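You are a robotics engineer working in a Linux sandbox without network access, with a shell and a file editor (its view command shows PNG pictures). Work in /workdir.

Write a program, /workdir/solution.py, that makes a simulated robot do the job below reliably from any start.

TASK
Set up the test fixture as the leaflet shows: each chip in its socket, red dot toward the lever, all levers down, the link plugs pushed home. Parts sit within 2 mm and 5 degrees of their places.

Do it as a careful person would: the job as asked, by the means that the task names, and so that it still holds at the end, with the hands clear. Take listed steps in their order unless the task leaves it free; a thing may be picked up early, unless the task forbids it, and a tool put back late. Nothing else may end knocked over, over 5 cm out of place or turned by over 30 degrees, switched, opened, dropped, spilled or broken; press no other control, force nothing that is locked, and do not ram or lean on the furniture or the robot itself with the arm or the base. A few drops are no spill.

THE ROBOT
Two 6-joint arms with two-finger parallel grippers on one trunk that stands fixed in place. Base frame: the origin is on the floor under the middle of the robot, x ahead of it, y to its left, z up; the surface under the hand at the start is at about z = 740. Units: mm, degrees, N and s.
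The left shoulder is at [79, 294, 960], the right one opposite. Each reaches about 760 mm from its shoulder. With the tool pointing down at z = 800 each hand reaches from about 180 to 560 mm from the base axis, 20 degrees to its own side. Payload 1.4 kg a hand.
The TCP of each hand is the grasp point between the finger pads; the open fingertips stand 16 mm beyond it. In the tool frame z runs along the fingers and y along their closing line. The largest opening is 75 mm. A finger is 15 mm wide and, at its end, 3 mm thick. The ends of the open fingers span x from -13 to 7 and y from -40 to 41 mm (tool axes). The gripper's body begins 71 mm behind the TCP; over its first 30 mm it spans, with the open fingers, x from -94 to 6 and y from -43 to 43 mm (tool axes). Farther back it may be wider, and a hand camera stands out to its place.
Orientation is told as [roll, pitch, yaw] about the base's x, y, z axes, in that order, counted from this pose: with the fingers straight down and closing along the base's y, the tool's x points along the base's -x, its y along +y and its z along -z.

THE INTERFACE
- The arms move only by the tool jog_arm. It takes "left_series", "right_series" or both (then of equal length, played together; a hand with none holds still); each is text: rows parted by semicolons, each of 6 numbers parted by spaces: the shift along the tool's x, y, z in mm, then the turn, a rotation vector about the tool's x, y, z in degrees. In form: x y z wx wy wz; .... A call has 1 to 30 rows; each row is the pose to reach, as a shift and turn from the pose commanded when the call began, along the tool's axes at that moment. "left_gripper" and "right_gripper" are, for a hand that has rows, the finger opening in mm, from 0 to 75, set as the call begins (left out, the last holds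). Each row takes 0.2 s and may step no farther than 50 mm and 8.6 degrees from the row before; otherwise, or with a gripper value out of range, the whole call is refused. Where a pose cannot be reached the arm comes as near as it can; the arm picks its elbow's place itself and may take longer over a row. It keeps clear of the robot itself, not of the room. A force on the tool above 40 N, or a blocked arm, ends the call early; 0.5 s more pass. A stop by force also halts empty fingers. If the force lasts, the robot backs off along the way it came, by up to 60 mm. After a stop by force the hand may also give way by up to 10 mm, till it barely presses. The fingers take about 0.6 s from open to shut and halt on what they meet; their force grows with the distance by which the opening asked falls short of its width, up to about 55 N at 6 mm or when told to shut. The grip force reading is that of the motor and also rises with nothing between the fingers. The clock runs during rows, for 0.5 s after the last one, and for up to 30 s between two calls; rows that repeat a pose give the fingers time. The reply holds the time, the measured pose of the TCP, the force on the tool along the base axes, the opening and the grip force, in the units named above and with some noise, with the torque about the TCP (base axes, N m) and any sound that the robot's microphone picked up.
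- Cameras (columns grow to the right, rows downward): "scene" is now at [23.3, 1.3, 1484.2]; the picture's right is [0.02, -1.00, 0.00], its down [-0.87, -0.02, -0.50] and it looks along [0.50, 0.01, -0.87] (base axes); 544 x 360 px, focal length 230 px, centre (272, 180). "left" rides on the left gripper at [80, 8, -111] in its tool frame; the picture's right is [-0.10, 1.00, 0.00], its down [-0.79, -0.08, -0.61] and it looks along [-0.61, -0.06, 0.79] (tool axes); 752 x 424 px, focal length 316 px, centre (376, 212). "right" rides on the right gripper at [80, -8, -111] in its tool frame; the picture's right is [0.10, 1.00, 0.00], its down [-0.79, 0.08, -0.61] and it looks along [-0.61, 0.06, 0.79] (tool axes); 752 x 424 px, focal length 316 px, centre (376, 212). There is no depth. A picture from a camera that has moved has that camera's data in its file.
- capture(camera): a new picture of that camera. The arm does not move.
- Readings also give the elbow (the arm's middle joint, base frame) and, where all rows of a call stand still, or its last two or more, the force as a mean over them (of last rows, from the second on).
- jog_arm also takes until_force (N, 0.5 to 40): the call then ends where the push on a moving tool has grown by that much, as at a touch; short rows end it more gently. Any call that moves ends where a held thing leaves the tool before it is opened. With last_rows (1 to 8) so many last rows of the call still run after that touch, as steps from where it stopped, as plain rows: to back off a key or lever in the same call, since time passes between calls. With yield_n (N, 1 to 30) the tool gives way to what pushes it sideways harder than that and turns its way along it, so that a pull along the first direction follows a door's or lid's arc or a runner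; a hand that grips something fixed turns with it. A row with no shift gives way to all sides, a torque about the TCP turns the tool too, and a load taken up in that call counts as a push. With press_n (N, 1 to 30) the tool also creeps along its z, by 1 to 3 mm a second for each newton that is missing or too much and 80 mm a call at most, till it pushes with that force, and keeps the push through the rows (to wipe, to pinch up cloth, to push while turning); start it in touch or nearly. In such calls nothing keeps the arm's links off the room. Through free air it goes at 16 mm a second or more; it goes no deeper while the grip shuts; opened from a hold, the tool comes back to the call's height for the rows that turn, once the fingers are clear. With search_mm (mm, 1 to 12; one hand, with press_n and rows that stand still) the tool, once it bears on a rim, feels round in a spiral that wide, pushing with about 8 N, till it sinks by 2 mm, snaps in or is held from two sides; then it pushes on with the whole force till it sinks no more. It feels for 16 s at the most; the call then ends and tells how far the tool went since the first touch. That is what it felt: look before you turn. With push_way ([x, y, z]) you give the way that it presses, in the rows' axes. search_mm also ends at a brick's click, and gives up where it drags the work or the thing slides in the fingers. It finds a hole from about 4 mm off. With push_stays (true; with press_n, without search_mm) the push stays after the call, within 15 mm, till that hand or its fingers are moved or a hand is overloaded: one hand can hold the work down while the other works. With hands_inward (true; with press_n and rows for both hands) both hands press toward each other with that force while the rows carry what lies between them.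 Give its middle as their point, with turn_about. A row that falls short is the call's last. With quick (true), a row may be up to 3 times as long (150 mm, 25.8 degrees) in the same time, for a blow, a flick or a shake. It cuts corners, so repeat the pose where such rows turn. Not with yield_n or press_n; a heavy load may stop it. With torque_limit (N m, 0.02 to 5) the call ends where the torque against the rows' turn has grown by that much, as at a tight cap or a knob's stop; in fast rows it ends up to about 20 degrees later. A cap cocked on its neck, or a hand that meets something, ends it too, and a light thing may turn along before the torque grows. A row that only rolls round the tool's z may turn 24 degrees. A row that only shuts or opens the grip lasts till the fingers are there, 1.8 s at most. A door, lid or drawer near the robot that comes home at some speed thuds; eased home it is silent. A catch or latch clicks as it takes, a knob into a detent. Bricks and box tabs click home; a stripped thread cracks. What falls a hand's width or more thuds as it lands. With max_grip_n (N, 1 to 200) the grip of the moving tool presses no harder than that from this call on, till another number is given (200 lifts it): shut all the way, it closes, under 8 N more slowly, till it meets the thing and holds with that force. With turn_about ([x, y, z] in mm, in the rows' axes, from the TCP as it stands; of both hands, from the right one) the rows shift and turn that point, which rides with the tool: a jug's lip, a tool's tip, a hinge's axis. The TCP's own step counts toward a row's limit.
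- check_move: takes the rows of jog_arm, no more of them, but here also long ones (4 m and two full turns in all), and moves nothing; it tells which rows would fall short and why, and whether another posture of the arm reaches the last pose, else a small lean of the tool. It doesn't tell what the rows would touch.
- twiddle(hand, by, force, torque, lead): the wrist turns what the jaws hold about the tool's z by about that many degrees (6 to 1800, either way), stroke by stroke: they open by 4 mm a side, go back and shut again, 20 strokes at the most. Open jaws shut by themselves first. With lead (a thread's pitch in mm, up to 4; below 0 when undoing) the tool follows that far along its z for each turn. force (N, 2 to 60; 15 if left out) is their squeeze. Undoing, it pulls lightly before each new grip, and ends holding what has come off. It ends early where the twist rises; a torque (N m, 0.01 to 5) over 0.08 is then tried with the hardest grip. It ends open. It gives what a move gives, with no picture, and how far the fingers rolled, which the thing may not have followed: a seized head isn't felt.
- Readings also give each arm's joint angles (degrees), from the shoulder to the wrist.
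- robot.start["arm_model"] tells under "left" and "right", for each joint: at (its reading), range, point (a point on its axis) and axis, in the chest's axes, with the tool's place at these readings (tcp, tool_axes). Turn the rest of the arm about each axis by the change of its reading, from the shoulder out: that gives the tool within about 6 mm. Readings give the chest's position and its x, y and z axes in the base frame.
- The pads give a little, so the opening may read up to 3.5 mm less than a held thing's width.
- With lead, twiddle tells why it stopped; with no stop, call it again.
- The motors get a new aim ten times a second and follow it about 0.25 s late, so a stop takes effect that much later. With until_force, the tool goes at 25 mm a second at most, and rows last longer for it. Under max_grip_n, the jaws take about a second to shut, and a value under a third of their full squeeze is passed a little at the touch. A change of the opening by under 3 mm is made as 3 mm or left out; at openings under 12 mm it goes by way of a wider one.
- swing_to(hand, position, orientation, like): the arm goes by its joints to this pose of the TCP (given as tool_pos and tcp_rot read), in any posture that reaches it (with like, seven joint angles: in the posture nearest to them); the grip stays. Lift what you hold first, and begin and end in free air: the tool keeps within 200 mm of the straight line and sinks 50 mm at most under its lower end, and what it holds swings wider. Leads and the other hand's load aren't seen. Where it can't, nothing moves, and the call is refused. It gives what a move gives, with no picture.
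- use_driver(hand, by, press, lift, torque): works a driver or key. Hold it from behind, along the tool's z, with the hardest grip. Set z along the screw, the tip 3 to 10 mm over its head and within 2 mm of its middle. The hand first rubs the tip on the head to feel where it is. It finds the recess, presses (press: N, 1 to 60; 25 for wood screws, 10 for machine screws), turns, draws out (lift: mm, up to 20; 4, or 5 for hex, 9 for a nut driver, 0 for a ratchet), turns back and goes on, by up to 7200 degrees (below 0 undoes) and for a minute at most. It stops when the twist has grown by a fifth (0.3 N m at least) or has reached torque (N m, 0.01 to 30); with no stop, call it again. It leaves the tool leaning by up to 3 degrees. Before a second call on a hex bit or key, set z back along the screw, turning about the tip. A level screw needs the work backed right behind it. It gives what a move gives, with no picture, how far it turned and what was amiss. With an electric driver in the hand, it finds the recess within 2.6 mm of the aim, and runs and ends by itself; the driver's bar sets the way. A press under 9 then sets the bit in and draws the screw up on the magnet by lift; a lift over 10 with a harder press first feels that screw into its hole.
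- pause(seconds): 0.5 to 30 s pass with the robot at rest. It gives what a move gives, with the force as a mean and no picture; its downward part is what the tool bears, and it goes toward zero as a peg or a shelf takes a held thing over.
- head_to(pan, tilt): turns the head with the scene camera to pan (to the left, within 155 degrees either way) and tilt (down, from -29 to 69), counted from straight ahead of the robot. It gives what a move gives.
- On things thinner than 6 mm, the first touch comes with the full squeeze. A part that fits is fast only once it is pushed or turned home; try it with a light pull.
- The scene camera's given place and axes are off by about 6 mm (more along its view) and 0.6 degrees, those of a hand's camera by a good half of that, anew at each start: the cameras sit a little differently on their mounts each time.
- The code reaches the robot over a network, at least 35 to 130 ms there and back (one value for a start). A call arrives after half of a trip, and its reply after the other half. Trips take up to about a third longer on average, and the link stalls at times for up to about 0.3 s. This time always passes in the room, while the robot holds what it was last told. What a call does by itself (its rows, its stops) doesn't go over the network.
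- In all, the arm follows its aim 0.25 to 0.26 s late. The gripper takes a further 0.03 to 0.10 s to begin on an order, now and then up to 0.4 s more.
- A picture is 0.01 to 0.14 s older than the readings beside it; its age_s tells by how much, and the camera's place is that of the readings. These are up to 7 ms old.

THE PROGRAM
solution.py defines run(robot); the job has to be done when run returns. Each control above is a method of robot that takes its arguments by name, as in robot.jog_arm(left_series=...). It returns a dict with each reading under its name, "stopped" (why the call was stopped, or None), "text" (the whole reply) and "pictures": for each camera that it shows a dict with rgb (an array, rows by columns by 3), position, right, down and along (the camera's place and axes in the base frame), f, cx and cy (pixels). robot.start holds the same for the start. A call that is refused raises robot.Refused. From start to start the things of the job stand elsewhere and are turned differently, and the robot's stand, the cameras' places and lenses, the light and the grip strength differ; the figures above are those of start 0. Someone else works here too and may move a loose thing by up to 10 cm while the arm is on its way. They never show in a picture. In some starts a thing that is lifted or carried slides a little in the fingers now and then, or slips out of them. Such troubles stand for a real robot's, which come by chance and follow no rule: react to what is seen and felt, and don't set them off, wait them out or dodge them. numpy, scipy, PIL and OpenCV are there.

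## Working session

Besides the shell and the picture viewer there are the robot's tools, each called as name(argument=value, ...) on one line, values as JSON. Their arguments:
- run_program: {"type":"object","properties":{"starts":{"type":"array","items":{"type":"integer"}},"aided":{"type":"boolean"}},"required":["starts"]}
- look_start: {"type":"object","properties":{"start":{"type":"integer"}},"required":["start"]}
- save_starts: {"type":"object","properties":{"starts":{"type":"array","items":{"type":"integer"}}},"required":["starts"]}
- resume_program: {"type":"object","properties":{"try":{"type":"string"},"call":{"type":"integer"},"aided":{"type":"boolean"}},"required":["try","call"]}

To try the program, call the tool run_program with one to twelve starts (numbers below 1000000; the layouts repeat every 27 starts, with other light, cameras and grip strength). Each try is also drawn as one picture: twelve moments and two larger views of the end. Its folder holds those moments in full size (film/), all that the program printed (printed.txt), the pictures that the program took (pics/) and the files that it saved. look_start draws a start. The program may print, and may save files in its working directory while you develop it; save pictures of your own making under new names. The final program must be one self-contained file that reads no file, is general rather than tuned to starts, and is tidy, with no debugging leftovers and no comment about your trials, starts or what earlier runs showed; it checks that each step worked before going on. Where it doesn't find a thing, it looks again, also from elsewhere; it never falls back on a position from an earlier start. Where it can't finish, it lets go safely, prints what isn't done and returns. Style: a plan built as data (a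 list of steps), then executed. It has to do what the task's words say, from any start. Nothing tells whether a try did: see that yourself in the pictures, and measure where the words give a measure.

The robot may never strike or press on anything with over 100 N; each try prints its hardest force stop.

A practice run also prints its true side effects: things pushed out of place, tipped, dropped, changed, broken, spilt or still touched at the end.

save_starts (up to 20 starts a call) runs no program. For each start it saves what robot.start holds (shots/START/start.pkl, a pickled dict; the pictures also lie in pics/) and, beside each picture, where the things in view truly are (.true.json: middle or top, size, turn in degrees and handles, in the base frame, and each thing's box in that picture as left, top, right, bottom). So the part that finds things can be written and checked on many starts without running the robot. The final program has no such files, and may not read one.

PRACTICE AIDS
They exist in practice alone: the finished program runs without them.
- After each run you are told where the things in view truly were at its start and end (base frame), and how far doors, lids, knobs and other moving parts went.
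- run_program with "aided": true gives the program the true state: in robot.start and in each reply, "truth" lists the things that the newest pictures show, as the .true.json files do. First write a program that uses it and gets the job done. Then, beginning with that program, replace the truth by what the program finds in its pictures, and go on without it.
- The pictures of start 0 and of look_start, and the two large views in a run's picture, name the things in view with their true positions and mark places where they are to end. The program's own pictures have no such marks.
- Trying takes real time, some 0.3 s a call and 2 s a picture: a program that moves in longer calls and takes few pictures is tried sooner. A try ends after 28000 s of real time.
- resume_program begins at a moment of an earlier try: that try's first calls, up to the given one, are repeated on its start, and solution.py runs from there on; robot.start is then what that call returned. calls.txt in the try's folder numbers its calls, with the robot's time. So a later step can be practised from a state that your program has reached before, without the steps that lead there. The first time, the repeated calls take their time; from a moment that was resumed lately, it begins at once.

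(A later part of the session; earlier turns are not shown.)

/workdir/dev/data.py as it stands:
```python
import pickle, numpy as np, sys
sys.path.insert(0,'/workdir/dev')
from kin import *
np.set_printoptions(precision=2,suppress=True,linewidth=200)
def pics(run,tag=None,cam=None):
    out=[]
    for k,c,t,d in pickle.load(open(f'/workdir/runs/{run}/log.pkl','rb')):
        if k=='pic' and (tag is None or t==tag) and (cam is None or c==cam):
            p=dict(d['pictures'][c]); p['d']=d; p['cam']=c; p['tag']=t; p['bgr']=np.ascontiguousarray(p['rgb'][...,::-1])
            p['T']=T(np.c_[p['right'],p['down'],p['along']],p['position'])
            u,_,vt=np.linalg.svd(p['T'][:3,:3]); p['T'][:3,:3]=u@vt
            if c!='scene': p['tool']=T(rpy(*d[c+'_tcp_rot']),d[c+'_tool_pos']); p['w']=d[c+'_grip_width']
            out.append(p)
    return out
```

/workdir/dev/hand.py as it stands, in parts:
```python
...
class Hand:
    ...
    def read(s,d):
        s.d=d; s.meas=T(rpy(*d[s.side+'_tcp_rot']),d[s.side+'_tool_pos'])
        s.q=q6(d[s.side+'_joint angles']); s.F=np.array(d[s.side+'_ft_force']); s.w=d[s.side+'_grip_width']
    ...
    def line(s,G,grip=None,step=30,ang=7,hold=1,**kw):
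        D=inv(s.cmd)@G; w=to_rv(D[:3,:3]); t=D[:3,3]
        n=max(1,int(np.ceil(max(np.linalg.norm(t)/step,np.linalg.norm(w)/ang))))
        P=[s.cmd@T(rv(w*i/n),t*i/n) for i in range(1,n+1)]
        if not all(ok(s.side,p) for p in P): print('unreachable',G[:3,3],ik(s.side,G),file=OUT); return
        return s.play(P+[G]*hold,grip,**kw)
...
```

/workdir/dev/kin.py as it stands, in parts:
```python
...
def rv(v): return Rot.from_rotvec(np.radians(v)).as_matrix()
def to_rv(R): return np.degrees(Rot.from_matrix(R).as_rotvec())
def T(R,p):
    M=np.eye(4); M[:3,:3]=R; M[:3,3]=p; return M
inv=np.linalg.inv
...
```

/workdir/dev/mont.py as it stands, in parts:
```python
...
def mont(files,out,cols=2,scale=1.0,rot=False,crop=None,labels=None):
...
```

View /workdir/v/a.png

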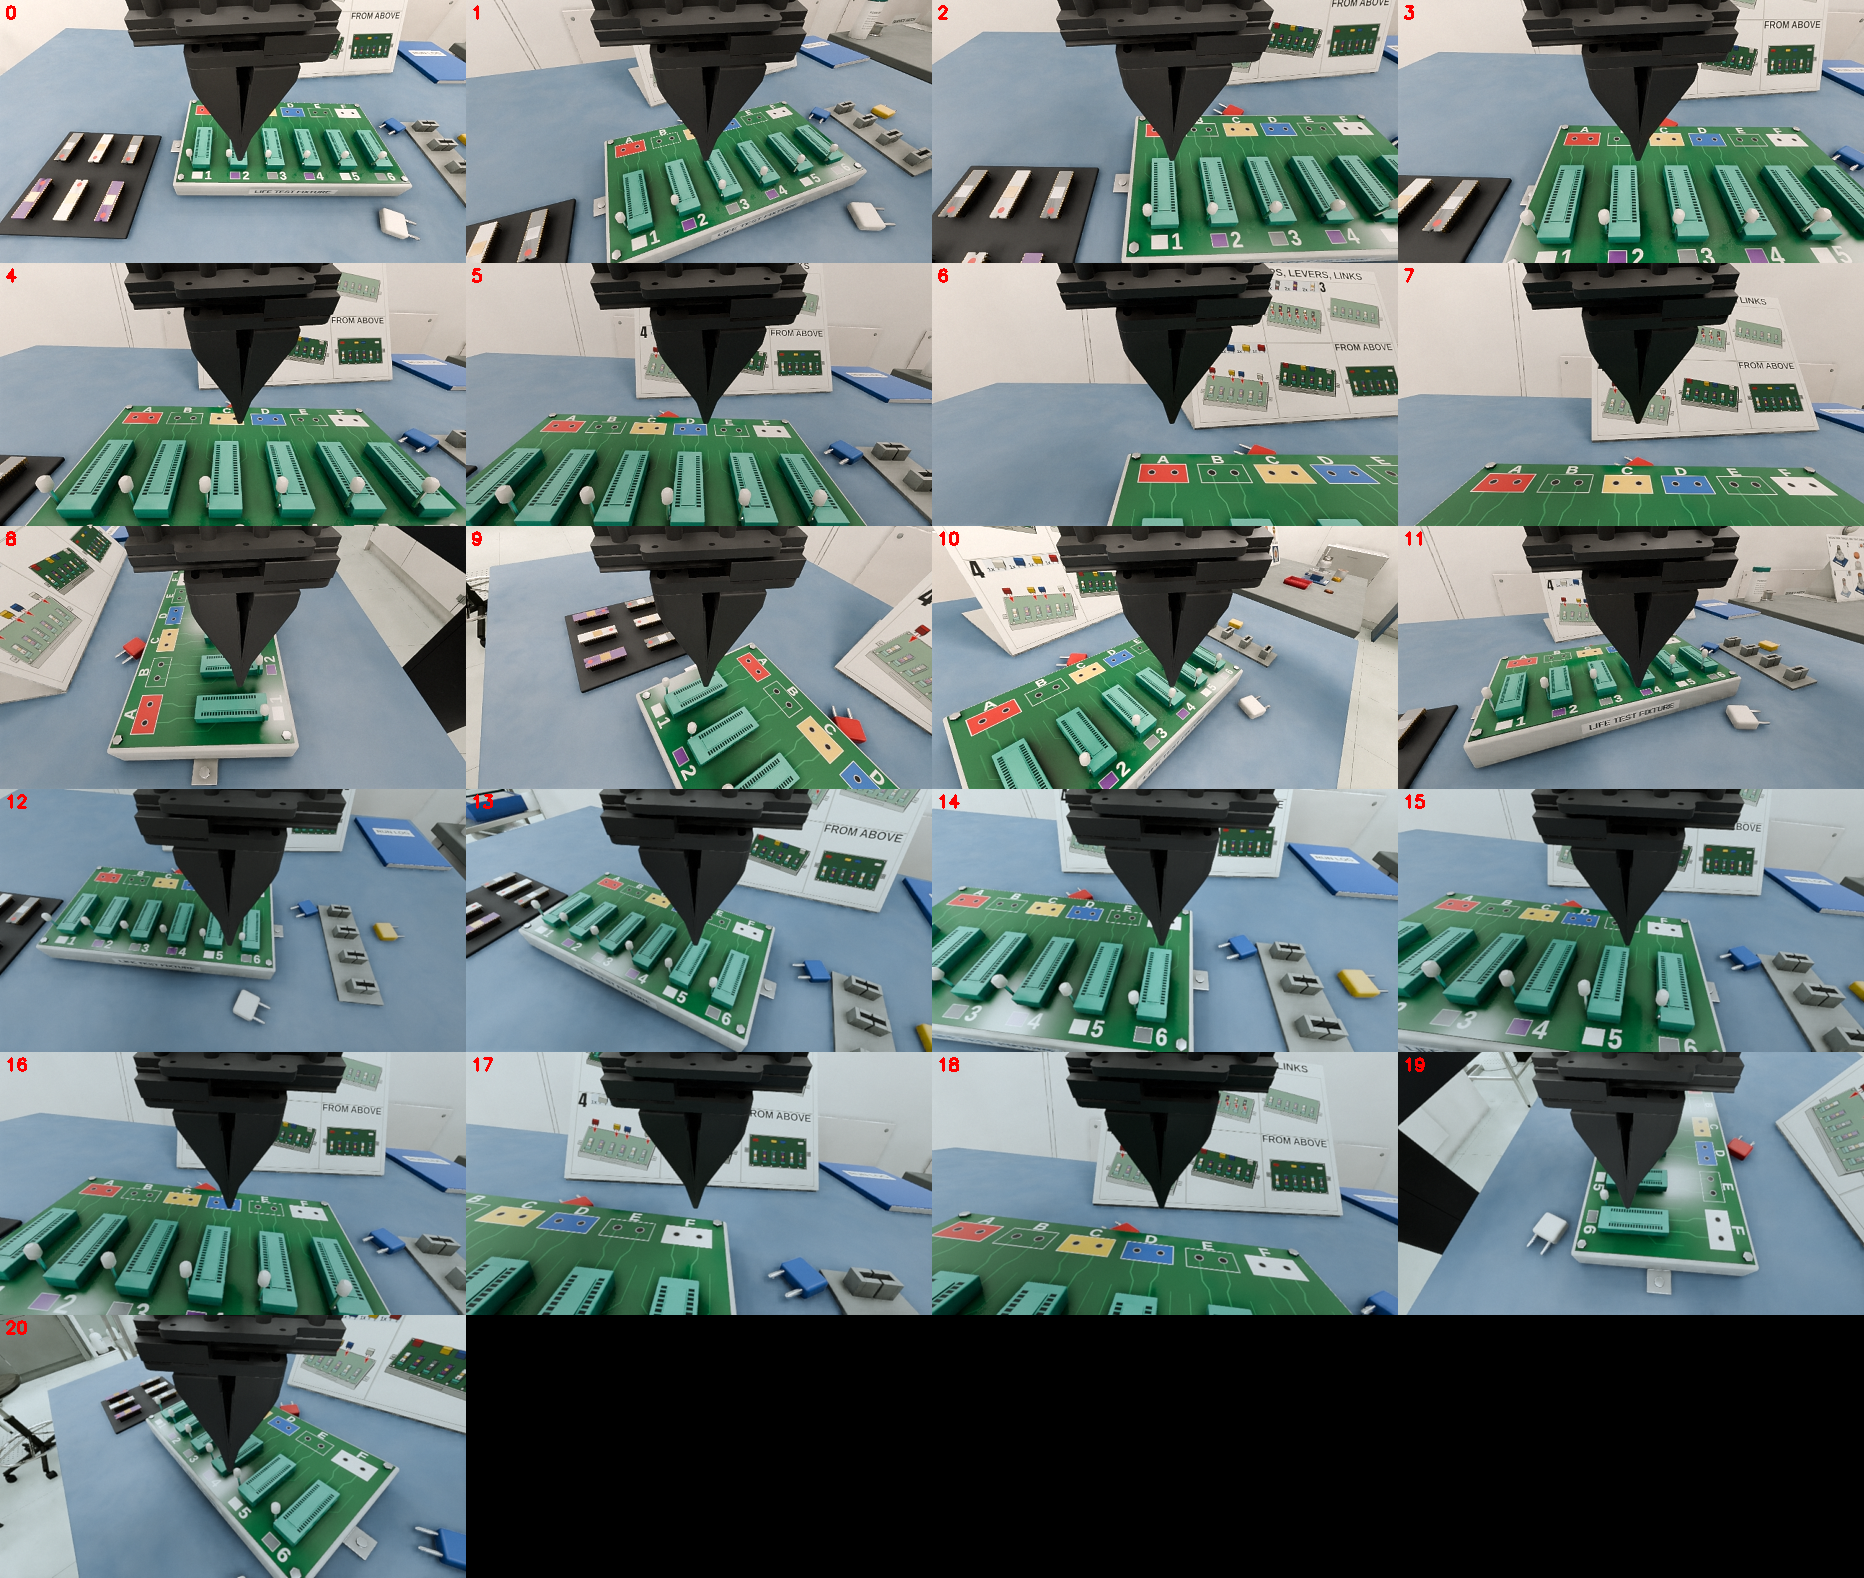

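View /workdir/v/b.png

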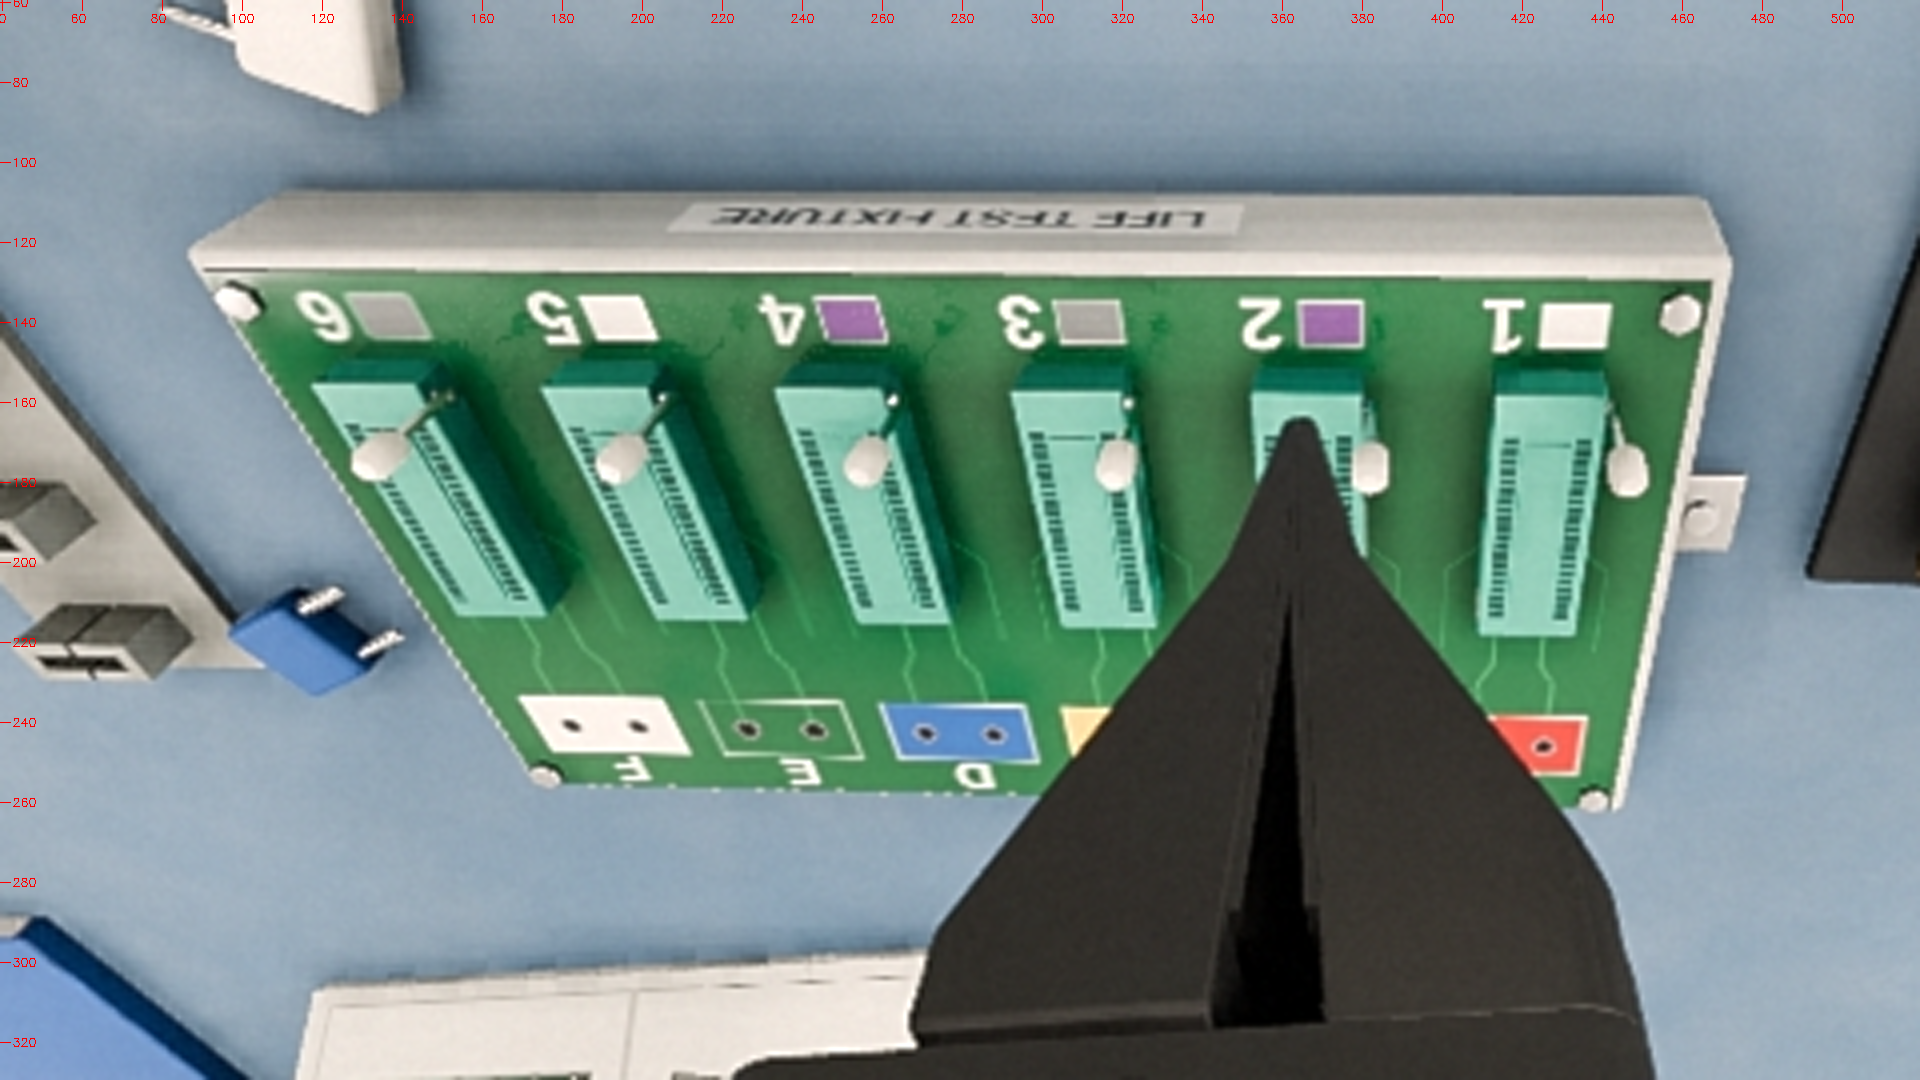

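```bash
cd /workdir; cat > dev/m1.py <<'E'
import sys; sys.path.insert(0,'dev')
from data import *; from mont import *
from scipy.optimize import least_squares
F=pics('006_start28','fix'); p=F[0]
names='xj xl yl zb sx0 sx1 sw zs bx0 bx1 bw cx0 cw y0'.split()
g0=[560,435,5,770,450,515,11,782,420,580,150,418,153,30]
def model(g):
    xj,xl,yl,zb,sx0,sx1,sw,zs,bx0,bx1,bw,cx0,cw,y0=g
    Y=lambda k:y0+175-50*k
    P=[];U=[]
    def a(x,y,z,u,v): P.append((x,y,z));U.append((u,v))
    for k,s,u,v in [(6,-1,571,725),(6,1,638,727),(5,-1,748,729),(5,1,815,730),(4,-1,926,733),(4,1,994,735),(1,1,1543,746)]: a(xj,Y(k)+9.5*s,zb,u,v)
    for k,u,v in [(6,388,316),(5,618,319),(4,851,321),(3,1090,322),(2,1331,324),(1,1575,326)]: a(xl,Y(k)+yl,zb,u,v)
    for k,c in [(6,[(313,383),(416,384),(458,615),(546,616)]),(1,[(1494,395),(1606,396),(1478,633),(1574,635)]),(3,[(1011,389),(1120,391),(1062,626),(1156,628)]),(4,[(777,387),(884,388),(858,623),(949,624)])]:
        for (x,s),uv in zip([(sx0,-1),(sx0,1),(sx1,-1),(sx1,1)],c): a(x,Y(k)+s*sw,zs,*uv)
    a(bx0,y0-bw,zb,205,271);a(bx0,y0+bw,zb,1712,282);a(bx1,y0+bw,zb,1611,808);a(bx1,y0-bw,zb,535,783)
    for y,u,v in [(-81,448,397),(-31,663,398),(19,893,401),(69,1128,403)]: a(454,y,781,u,v)
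    a(cx0,y0-cw,740,280,191);a(cx0,y0+cw,740,1703,198)
    a(sx0,Y(1)-sw,zb,1495,369);a(sx0,Y(6)-sw,zb,350,360);a(sx0,Y(3)-sw,zb,1020,364)
    return np.array(P),(np.array(U)+.5)/4+[40,60]
def res(x):
    P,U=model(x[6:]); C=p['T']@T(rv(x[:3]),x[3:6]); Q=(P-C[:3,3])@C[:3,:3]
    return (Q[:,:2]/Q[:,2:]*p['f']+[376,212]-U).ravel()
r=least_squares(res,np.r_[np.zeros(6),g0]); print(r.x[:6],dict(zip(names,r.x[6:].round(1).tolist())),np.sqrt(np.mean(r.fun**2)))
C=p['T']@T(rv(r.x[:3]),r.x[3:6]); pickle.dump(C,open('dev/C0.pkl','wb'))
E
python3 dev/m1.py
```

```text
[-4.04  1.71 -4.98 -4.76 -5.52  1.58] {'xj': 564.3, 'xl': 438.7, 'yl': 4.4, 'zb': 773.9, 'sx0': 449.0, 'sx1': 514.4, 'sw': 11.3, 'zs': 784.3, 'bx0': 428.8, 'bx1': 589.0, 'bw': 155.7, 'cx0': 425.5, 'cw': 160.1, 'y0': 32.0} 0.39856984820108693
```

```bash
cd /workdir; cat > dev/m2.py <<'E'
import sys; sys.path.insert(0,'dev')
from data import *; from mont import *
F=pics('006_start28','fix'); p=F[0]; C=pickle.load(open('dev/C0.pkl','rb'))
def rect(p,C,z,x0,x1,y0,y1,s=6):
    X,Y=np.meshgrid(np.arange(x1,x0,-1/s),np.arange(y1,y0,-1/s),indexing='ij')
    Q=(np.stack([X,Y,X*0+z],-1)-C[:3,3])@C[:3,:3]
    U=(Q[...,:2]/Q[...,2:]*p['f']+[375.5,211.5]).astype(np.float32)
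    im=cv2.remap(p['bgr'],U[...,0],U[...,1],cv2.INTER_CUBIC)
    for x in range(int(np.ceil(x0/10))*10,int(x1),10):
        v=int((x1-x)*s); cv2.line(im,(0,v),(8,v),(0,0,255)); cv2.putText(im,str(x),(10,v+4),0,0.35,(0,0,255))
    for y in range(int(np.ceil(y0/10))*10,int(y1),10):
        u=int((y1-y)*s); cv2.line(im,(u,0),(u,8),(0,0,255)); cv2.putText(im,str(y),(u-10,20),0,0.35,(0,0,255))
    return im
if __name__=='__main__':
    mont([rect(p,C,773.9,420,600,-60,100,5),rect(p,C,784.3,420,600,40,200,5)],'v/a.png',2,1)
E
python3 dev/m2.py
```

```text
(no output)
```

View /workdir/v/a.png

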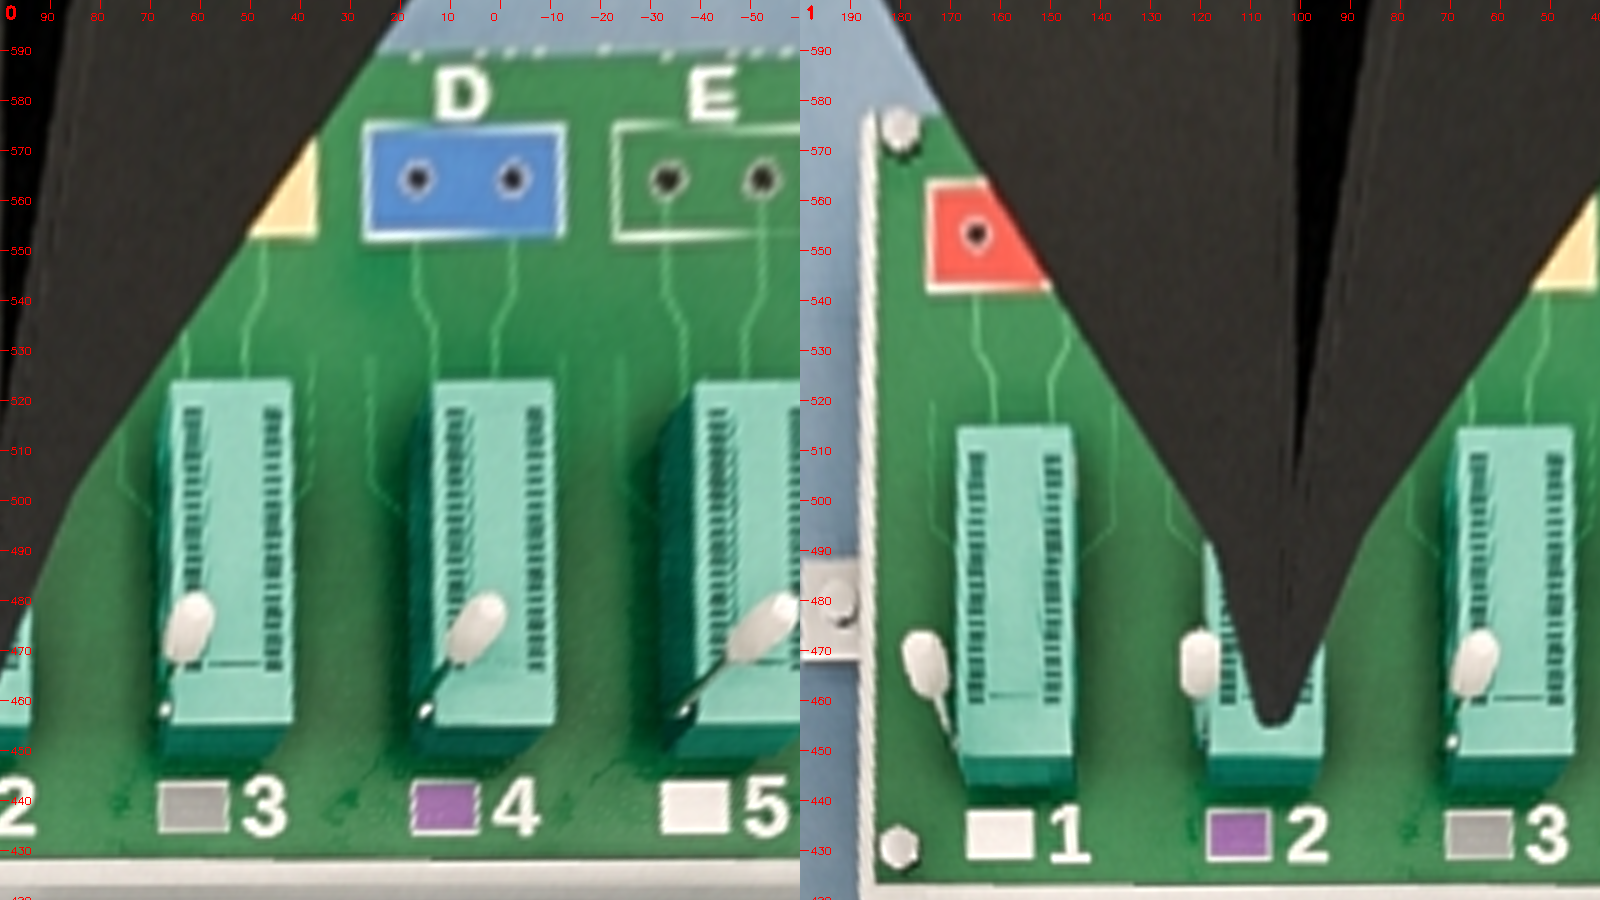

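```bash
cd /workdir; cat > dev/ef.py <<'E'
import numpy as np, cv2
from kin import *
def unit(v): return v/(np.linalg.norm(v,axis=-1,keepdims=True)+1e-9)
def app(M,P): return P@M[:3,:3].T+M[:3,3]
def outline(corners,way,step=3.,trim=1.,sides=None,tag=0):
    """rows: point, tangent, way, tag; inside is on the left seen from the face's outside"""
    C=np.array(corners,float); rows=[]
    for i,(a,b) in enumerate(zip(C,np.roll(C,-1,0))):
        if sides is not None and i not in sides: continue
        L=np.linalg.norm(b-a); n=max(1,round((L-2*trim)/step))
        for t in trim+(np.arange(n)+.5)*(L-2*trim)/n: rows.append(np.r_[a+(b-a)*t/L,(b-a)/L,unit(np.array(way,float)),tag])
    return np.array(rows)
def rect(x0,x1,y0,y1,z): return [(x0,y0,z),(x1,y0,z),(x1,y1,z),(x0,y1,z)]
def ring(x,y,z,r,way,n=8,tag=0):
    a=np.arange(n)*2*np.pi/n
    return np.c_[x+r*np.cos(a),y+r*np.sin(a),a*0+z,-np.sin(a),np.cos(a),a*0,np.tile(unit(np.array(way,float)),(n,1)),a*0+tag]
def proj(p,Q): return Q[...,:2]/np.maximum(Q[...,2:],1.)*p['f']+[p['cx']-.5,p['cy']-.5]
def hidden(eye,P,lo,hi):
    d=P-eye; d=np.where(abs(d)<1e-9,1e-9,d); a,b=(np.array(lo)-eye)/d,(np.array(hi)-eye)/d
    t0,t1=np.minimum(a,b).max(1),np.maximum(a,b).min(1)
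    return (t0<t1)&(t0<1-.6/np.linalg.norm(d,axis=1))&(t1>0)
def look(img,U):
    U=U.astype(np.float32); s=U.shape[:-1]; U=U.reshape(s[0],-1,2)
    return cv2.remap(img,U[...,0],U[...,1],cv2.INTER_LINEAR,borderMode=cv2.BORDER_REPLICATE).reshape(s+img.shape[2:])
def normals(p,M,E):
    Q=app(M,E[:,:3]); U=proj(p,Q); t=unit(proj(p,Q+.1*E[:,3:6]@M[:3,:3].T)-U)
    return Q,U,t,np.c_[t[:,1],-t[:,0]]
def search(p,M,E,R):
    if 'img' not in p: p['img']=cv2.GaussianBlur(p['rgb'].astype(np.float32),(0,0),.6)
    Q,U,t,n=normals(p,M,E); s=np.arange(-R-1,R+1.01,.5)
    pr=look(p['img'],U[:,None,None]+s[:,None,None]*n[:,None,None]+np.array([-1,0,1.])[:,None]*t[:,None,None]).mean(2)
    g=pr[:,2:]-pr[:,:-2]; s=s[1:-1]
    r=np.where(E[:,6:9].any(1)[:,None],np.einsum('nsc,nc->ns',g,E[:,6:9]),np.linalg.norm(g,axis=2))
    m=r[:,1:-1]; pk=(m>=r[:,:-2])&(m>r[:,2:])&(m>5)
    sc=np.where(pk,m*np.exp(-.5*(s[1:-1]/(.7*R))**2),0); i=sc.argmax(1); k=np.arange(len(E))
    a,b,c=r[k,i],r[k,i+1],r[k,i+2]
    off=s[i+1]+.25*(a-c)/np.minimum(a-2*b+c,-1e-6)
    return U+off[:,None]*n,n,np.where(sc[k,i]>0,np.minimum(b/20,1),0)
def solve(p,M,E,V,n,w,M0,sig,scale):
    for _ in range(4):
        Q=app(M,E[:,:3]); r=((proj(p,Q)-V)*n).sum(1)
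        g=np.c_[n,-(n*Q[:,:2]).sum(1)/Q[:,2]]*p['f']/Q[:,2:]
        J=np.c_[np.radians(np.cross(Q,g)),g]
        W=w/(1+(r/scale)**2)**2/.5**2
        D=M@inv(M0); e=np.r_[to_rv(D[:3,:3]),D[:3,3]]
        x=-np.linalg.solve(J.T@(J*W[:,None])+np.diag(1/sig**2),J.T@(W*r)+e/sig**2)
        M=T(rv(x[:3]),x[3:])@M
    return M,r
def coarse(p,M,E,R,rolls,blur):
    img=cv2.GaussianBlur(p['rgb'].astype(np.float32),(0,0),blur)
    G=np.dstack([cv2.Sobel(img,-1,1,0),cv2.Sobel(img,-1,0,1)])/8*blur*2.5
    s=np.arange(-R,R+.1,blur); S=np.stack(np.meshgrid(s,s),-1).reshape(-1,2); best=(-1,M)
    c=app(M,E[:,:3]).mean(0)
    for a in rolls:
        M1=T(rv(unit(c)*a),[0,0,0])@M; Q,U,t,n=normals(p,M1,E)
        I=np.clip(np.rint(U[:,None]+S),0,[G.shape[1]-1,G.shape[0]-1]).astype(int)
        r=np.einsum('nsc,nc->ns',G[I[...,1],I[...,0]],np.c_[E[:,6:9]*n[:,:1],E[:,6:9]*n[:,1:]].astype(np.float32))
        sc=np.clip(r,-30,30).mean(0); i=sc.argmax()
        if sc[i]>best[0]:
            v=unit(np.r_[c[:2]/c[2]+S[i]/p['f'],1]); best=(sc[i],T(rv(np.degrees(np.cross(unit(c),v))),[0,0,0])@M1)
    return best[1]
def draw(p,M,E,s=2,V=None,w=None,im=None):
    if im is None: im=cv2.resize(np.ascontiguousarray(p['rgb'][...,::-1]),None,fx=s,fy=s,interpolation=cv2.INTER_CUBIC)
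    for i,u in enumerate(proj(p,app(M,E[:,:3]))):
        cv2.circle(im,tuple(np.rint(((u+.5)*s-.5)*16).astype(int).clip(-1e6,1e6).astype(int).tolist()),14,(0,0,255) if w is None or w[i] else (255,0,255),-1,cv2.LINE_AA,4)
    return im
E
cat > dev/m3.py <<'E'
import sys; sys.path.insert(0,'dev')
from data import *; from mont import *; from ef import *
from scipy.optimize import least_squares
G0=dict(xj=55.3,xl=-70.3,yl=4.4,sx0=-60,sx1=5.4,sw=11.3,zs=10.4,bx0=-80,bx1=80,bw=156,pw=20,ph=11.7,lw=6.8,lh=5.2,hr=2.2,hy=9.5,ri=6.1,ro=9.1,sy=0,by=0)
def fixture(g):
    g=type('g',(),g); E=[outline(rect(g.bx0,g.bx1,g.by-g.bw,g.by+g.bw,0),(-1,-.5,-1),6,14,(0,2,3),1),outline(rect(g.bx0,g.bx1,g.by-g.bw,g.by+g.bw,0),(-.5,0,-1),6,14,(1,),2)]
    for k in range(6):
        y=125-50*k
        if k in (0,2,3,5): E.append(outline(rect(g.xj-g.ph,g.xj+g.ph,y-g.pw,y+g.pw,0),{0:(1,0,.2),2:(1,.6,.3),3:(.3,.1,1),5:(1,.6,1)}[k],3,2,tag=3))
        for s in (-1,1): E.append(ring(g.xj,y+s*g.hy,0,g.hr,(-1,-1,-1),tag=4))
        E.append(outline(rect(g.xl-g.lh,g.xl+g.lh,y+g.yl-g.lw,y+g.yl+g.lw,0),(1,.4,1),3,1.5,tag=5))
        y+=g.sy
        E.append(outline(rect(g.sx0,g.sx1,y-g.sw,y+g.sw,g.zs),(1,1,1),4,2,tag=6))
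        for a,b in ((g.ri,g.ro),(-g.ro,-g.ri)): E.append(outline(rect(-49,0,y+a,y+b,g.zs),(-1,-1,-1),5,1,(0,2),7))
    return np.vstack(E)
def visible(p,M,E):
    eye=inv(M)[:3,3]; P=E[:,:3]; Q=app(M,P); U=proj(p,Q)
    v=(Q[:,2]>30)&(U>4).all(1)&(U<[747,419]).all(1)
    for k in range(6):
        y=125-50*k
        v&=~(hidden(eye,P,(-61,y-12.5,0),(6.5,y+12.5,11.5))&(P[:,2]<5))
        v&=~hidden(eye,P,(-61,y+6,22),(-49,y+18,43))
    g=cv2.dilate(cv2.morphologyEx((p['rgb'].max(2)-p['rgb'].min(2)<22).astype(np.uint8)&(p['rgb'].max(2)<95),cv2.MORPH_OPEN,np.ones((7,7))),np.ones((9,9)))
    I=np.clip(U,0,[751,423]).astype(int)
    return v&(g[I[:,1],I[:,0]]==0)
def fit(p,M0,E,wide=True):
    M=M0
    if wide:
        v=visible(p,M,E); M=coarse(p,M,E[v][::2],45,np.arange(-7,7.1,1.4),3)
    for R,sc in ((8,4),(6,3),(4,1.5),(3,1),(2,.7)):
        v=visible(p,M,E); V,n,w=search(p,M,E[v],R); M,r=solve(p,M,E[v],V,n,w,M0,np.r_[[5.]*3,[15.]*3],sc)
    return M,v,V,n,w,r
FIX=T(np.eye(3),[509,32,773.9])
if __name__=='__main__':
    E=fixture(G0); out=[]; ims=[]
    for run in ('006_start28','006_start1'):
      for p in pics(run,'fix')+pics(run,'small'):
        M,v,V,n,w,r=fit(p,inv(p['T'])@FIX,E); D=inv(p['T'])@FIX@inv(M)
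        good=(w>0)&(abs(r)<1)
        print(run,p['cam'],p['tag'],v.sum(),'%.2f %.2f'%(good.mean(),r[good].std()),to_rv(D[:3,:3]),D[:3,3])
        out.append((run,p,M,v,V,n,w*good)); ims.append(draw(p,M,E[v],2,w=good))
    pickle.dump(out,open('dev/fits.pkl','wb')); mont([ims[i] for i in (3,7,8,15)],'v/a.png',2,.63,True)
E
time python3 dev/m3.py | awk 'NR<=24 || (NR>40 && NR<=62)'
```

```text
006_start28 left fix 643 0.95 0.38 [-4.25  1.59 -4.98] [-4.05 -6.57  2.68]
006_start28 left fix 721 0.97 0.36 [-4.41  2.76 -4.18] [-7.11 -5.61  3.69]
006_start28 left fix 676 0.95 0.37 [-4.28  1.72 -4.23] [-5.78 -5.29  7.52]
006_start28 left fix 697 0.96 0.40 [-3.85  1.83 -4.88] [-5.03 -4.4   3.03]
006_start28 left fix 688 0.94 0.37 [-3.87  1.91 -5.48] [-5.37 -2.28 -1.22]
006_start28 left fix 681 0.93 0.35 [-3.57  1.82 -5.71] [-7.62 -2.12 -0.71]
006_start28 left fix 243 0.88 0.40 [-3.96  2.68 -4.81] [-4.71  2.39 -3.45]
006_start28 left fix 300 0.84 0.40 [-3.08  2.42 -5.48] [-3.87  4.42 -3.5 ]
006_start28 left fix 408 0.93 0.38 [-2.08  6.22 -1.2 ] [-14.6    1.     5.16]
006_start28 left fix 390 0.89 0.32 [-1.42 -0.41 -6.32] [2.71 1.47 0.36]
006_start28 left fix 619 0.96 0.37 [-4.12  3.92 -2.25] [-9.72 -4.56  4.3 ]
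006_start28 left fix 611 0.89 0.34 [-4.33  2.57 -4.67] [-9.66 -1.37 -0.13]
006_start28 right fix 663 0.94 0.37 [ 1.54 -2.88 -1.1 ] [-0.22  4.92  5.36]
006_start28 right fix 738 0.94 0.39 [ 2.53 -2.08 -0.8 ] [-0.02  3.25  3.3 ]
006_start28 right fix 657 0.91 0.38 [ 1.95 -2.15 -1.3 ] [1.29 2.08 3.56]
006_start28 right fix 668 0.89 0.36 [ 1.87 -2.33 -1.5 ] [-1.93 -0.48  5.27]
006_start28 right fix 675 0.92 0.36 [ 1.59 -2.46 -1.77] [-2.68 -1.42  6.32]
006_start28 right fix 301 0.89 0.44 [ 2.24 -1.68 -1.3 ] [ 0.42 -1.3   3.01]
006_start28 right fix 346 0.88 0.43 [ 1.76 -1.82 -1.78] [-2.69 -3.41  4.34]
006_start28 right fix 393 0.87 0.38 [2.27 1.16 1.49] [-5.38  0.74  1.46]
006_start28 right fix 507 0.93 0.38 [ 3.53 -1.68  0.56] [-3.28  3.22  0.87]
006_start28 left small 685 0.96 0.40 [-4.29  1.84 -5.  ] [-5.49 -3.68 -1.39]
006_start28 left small 684 0.96 0.40 [-4.32  1.86 -4.98] [-5.69 -3.7  -1.47]
006_start28 left small 676 0.95 0.40 [-4.29  1.86 -4.98] [-5.64 -3.61 -1.15]
006_start1 left fix 676 0.96 0.34 [-4.22  1.41 -5.45] [-11.54 -10.43  -1.21]
006_start1 left fix 753 0.94 0.33 [-4.49  2.6  -4.61] [-14.81 -10.47  -0.2 ]
006_start1 left fix 721 0.46 0.50 [-3.46 -0.07 -5.49] [-7.23 -8.4   5.3 ]
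006_start1 left fix 744 0.97 0.41 [-3.98  1.64 -5.36] [-12.85  -8.78  -0.69]
006_start1 left fix 708 0.94 0.37 [-3.84  1.78 -5.95] [-13.11  -6.69  -5.03]
006_start1 left fix 665 0.96 0.40 [-3.51  1.66 -6.21] [-15.14  -5.86  -4.36]
006_start1 left fix 284 0.88 0.39 [-4.15  2.31 -5.37] [-11.17  -2.51  -6.64]
006_start1 left fix 337 0.90 0.40 [-3.76  2.28 -5.99] [-12.37  -1.17  -7.62]
006_start1 left fix 368 0.48 0.43 [-2.36  3.08 -3.95] [-3.14 -5.41  4.69]
006_start1 left fix 410 0.90 0.31 [-1.36 -0.49 -6.67] [-5.35 -2.54 -3.74]
006_start1 left fix 674 0.95 0.37 [-4.17  3.65 -2.72] [-16.98  -9.     0.13]
006_start1 left fix 666 0.92 0.32 [-4.4   2.33 -5.14] [-17.31  -6.11  -4.14]
006_start1 right fix 692 0.92 0.37 [ 1.86 -3.12 -1.22] [4.85 5.55 4.13]
006_start1 right fix 767 0.91 0.40 [ 3.   -2.23 -1.05] [5.   3.28 1.97]
006_start1 right fix 671 0.91 0.40 [ 2.34 -2.35 -1.37] [6.43 2.71 2.33]
006_start1 right fix 688 0.89 0.38 [ 2.21 -2.58 -1.69] [ 3.55 -0.01  3.95]
006_start1 right fix 694 0.91 0.38 [ 1.87 -2.68 -1.89] [ 2.66 -0.57  4.25]
006_start1 right fix 318 0.89 0.45 [ 2.5  -1.84 -1.49] [ 6.23 -1.12  1.5 ]
006_start1 right fix 354 0.87 0.43 [ 2.1  -2.04 -1.94] [ 2.35 -2.67  2.75]
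006_start1 right fix 381 0.84 0.39 [2.68 1.1  1.53] [-0.48  1.58 -0.74]
006_start1 right fix 531 0.86 0.40 [ 4.   -1.97  0.52] [ 1.9   3.99 -1.11]
006_start1 left small 719 0.98 0.38 [-4.23  1.63 -5.49] [-13.12  -8.25  -5.14]
real	0m27.520s
user	0m25.473s
sys	0m2.266s
```

View /workdir/v/a.png

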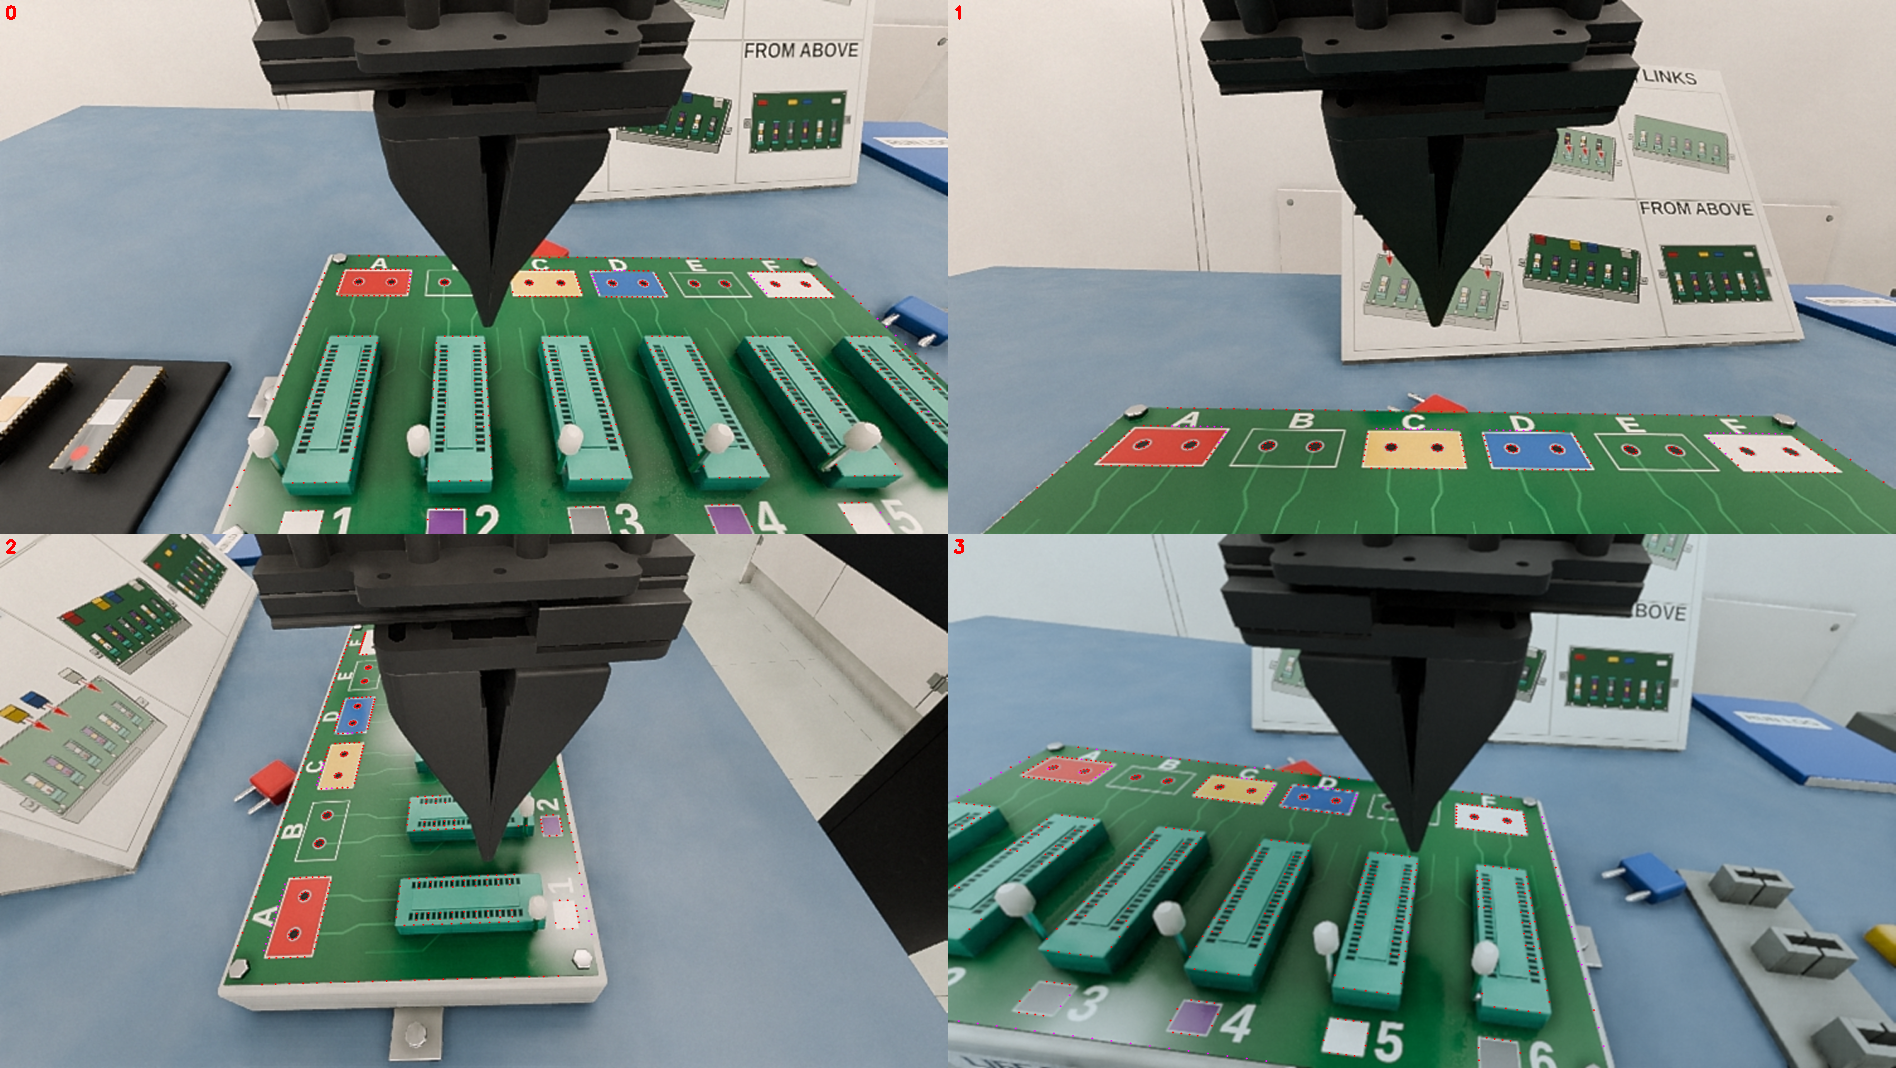

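```bash
cd /workdir; cat > dev/m4.py <<'E'
import sys; sys.path.insert(0,'dev')
from m3 import *
fits=pickle.load(open('dev/fits.pkl','rb'))
fits=[f for f in fits if f[1]['tag']=='fix' and (f[6]>0).mean()>.8]
names=[k for k in G0 if k not in ('bx0',)]
g=dict(G0); extra=np.zeros(4)
E0=fixture(g)
dE=[]
for k in names:
    h=dict(g); h[k]+=1e-4; E1=fixture(h); dE.append((E1[:,:3]-E0[:,:3])/1e-4 if len(E1)==len(E0) else None)
    if dE[-1] is None:
        h[k]-=2e-4; dE[-1]=-(fixture(h)[:,:3]-E0[:,:3])/1e-4
dE=np.array(dE); x=np.zeros(len(names)); Ms=[f[2] for f in fits]
for it in range(6):
    E=E0.copy(); E[:,:3]+=np.einsum('k,knc->nc',x,dE)
    H=np.eye(len(x)+4)*1e-3; b=np.zeros(len(x)+4); rs=[]
    for i,(run,p,_,v,*_r) in enumerate(fits):
        p['f']=315.9+extra[0]; p['cx']=376+extra[1]; p['cy']=212+extra[2]
        V,n,w=search(p,Ms[i],E[v],2); V=V+n*extra[3]*np.sign(E[v,6:9].sum(1))[:,None]
        Ms[i],r=solve(p,Ms[i],E[v],V,n,w,Ms[i],np.ones(6)*50,.7); M=Ms[i]
        Q=app(M,E[v,:3]); gq=np.c_[n,-(n*Q[:,:2]).sum(1)/Q[:,2]]*p['f']/Q[:,2:]
        Jp=np.c_[np.radians(np.cross(Q,gq)),gq]; Jg=np.c_[np.einsum('nc,knc->nk',gq@M[:3,:3],dE[:,v]),(n*Q[:,:2]).sum(1)/Q[:,2],n,-np.sign(E[v,6:9].sum(1))*0]
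        W=w/(1+(r/.7)**2)**2; A=Jp.T@(Jp*W[:,None]); B=Jp.T@(Jg*W[:,None])
        H+=Jg.T@(Jg*W[:,None])-B.T@np.linalg.solve(A,B); b+=Jg.T@(W*r); rs.append(r[(w>0)&(abs(r)<1.5)])
    d=-np.linalg.solve(H,b); x+=d[:-4]; extra+=d[-4:]
    print(np.concatenate(rs).std().round(3),extra)
print({k:round(g[k]+v,2) for k,v in zip(names,x.tolist())})
E
time python3 dev/m4.py
```

```text
0.461 [ 0.84 -0.09  1.64  0.  ]
0.328 [-393.74   31.16 -498.69    0.  ]Traceback (most recent call last):
  File "/workdir/dev/m4.py", line 24, in <module>
    H+=Jg.T@(Jg*W[:,None])-B.T@np.linalg.solve(A,B); b+=Jg.T@(W*r); rs.append(r[(w>0)&(abs(r)<1.5)])
                               ~~~~~~~~~~~~~~~^^^^^
    r = gufunc(a, b, signature=signature)
    raise LinAlgError("Singular matrix")
numpy.linalg.LinAlgError: Singular matrix

real	0m1.185s
user	0m0.960s
sys	0m0.421s
```

```bash
cd /workdir; python3 - <<'E'
s=open('dev/m4.py').read()
s=s.replace("rs=[]\n","rs=[]; back=[]\n").replace("b+=Jg.T@(W*r);","bp=Jp.T@(W*r); b+=Jg.T@(W*r)-B.T@np.linalg.solve(A,bp); back.append((A,B,bp));")
s=s.replace("    d=-np.linalg.solve(H,b); x+=d[:-4]; extra+=d[-4:]\n","    H[-4:,-4:]+=np.eye(4)*float(sys.argv[1])\n    d=-np.linalg.solve(H,b); x+=d[:-4]; extra+=d[-4:]\n    for i,(A,B,bp) in enumerate(back):\n        u=-np.linalg.solve(A,bp+B@d); Ms[i]=T(rv(u[:3]),u[3:])@Ms[i]\n")
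open('dev/m4.py','w').write(s)
E
python3 dev/m4.py 1e9; python3 dev/m4.py 1e-3
```

```text
0.461 [-0.  0.  0.  0.]
0.358 [-0.  0.  0.  0.]
0.331 [-0.  0.  0.  0.]
0.325 [-0. -0.  0.  0.]
0.323 [-0. -0.  0.  0.]
0.322 [-0. -0.  0.  0.]
{'xj': 56.46, 'xl': -69.65, 'yl': 4.51, 'sx0': -59.68, 'sx1': 6.15, 'sw': 11.51, 'zs': 10.94, 'bx1': 81.95, 'bw': 155.82, 'pw': 20.41, 'ph': 11.58, 'lw': 6.98, 'lh': 5.37, 'hr': 2.08, 'hy': 9.51, 'ri': 6.03, 'ro': 9.23, 'sy': 0.02, 'by': 0.04}
0.461 [ 0.27 -0.01  0.91  0.  ]
0.356 [ 0.49 -0.03  1.27  0.  ]
0.33 [ 0.52 -0.08  1.28  0.  ]
0.324 [ 0.47 -0.11  1.18  0.  ]
0.322 [ 0.44 -0.13  1.11  0.  ]
0.321 [ 0.4  -0.15  1.05  0.  ]
{'xj': 56.4, 'xl': -69.66, 'yl': 4.49, 'sx0': -59.72, 'sx1': 6.08, 'sw': 11.51, 'zs': 10.95, 'bx1': 81.88, 'bw': 155.81, 'pw': 20.41, 'ph': 11.58, 'lw': 6.98, 'lh': 5.37, 'hr': 2.08, 'hy': 9.5, 'ri': 6.03, 'ro': 9.23, 'sy': 0.0, 'by': 0.03}
```

```bash
cd /workdir
python3 - <<'E'
import sys; sys.path.insert(0,'dev')
from data import *; from mont import *
G=pics('006_start28','grip','left')
ims=[]
for p in (G[0],G[3]):
    im=(255*(p['bgr']/255.)**.6).astype(np.uint8)
    big=cv2.resize(im[150:424,130:650],None,fx=3.5,fy=3.5,interpolation=cv2.INTER_CUBIC)
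    for x in range(140,650,20):
        u=int((x-130+.5)*3.5); cv2.line(big,(u,0),(u,10),(0,0,255)); cv2.putText(big,str(x),(u-10,22),0,0.4,(0,0,255))
    for y in range(160,424,20):
        v=int((y-150+.5)*3.5); cv2.line(big,(0,v),(10,v),(0,0,255)); cv2.putText(big,str(y),(12,v+4),0,0.4,(0,0,255))
    ims.append(big); print(p['w'],inv(p['tool'])@p['T'])
cv2.imwrite('v/a.png',np.vstack(ims))
E
```

```text
75.0 [[  -0.1    -0.79   -0.61   80.82]
 [   1.     -0.08   -0.06    7.53]
 [   0.     -0.61    0.79 -109.65]
 [   0.      0.      0.      1.  ]]
16.0 [[  -0.1    -0.79   -0.61   80.9 ]
 [   1.     -0.08   -0.06    7.58]
 [   0.     -0.61    0.79 -110.01]
 [   0.      0.      0.      1.  ]]
```

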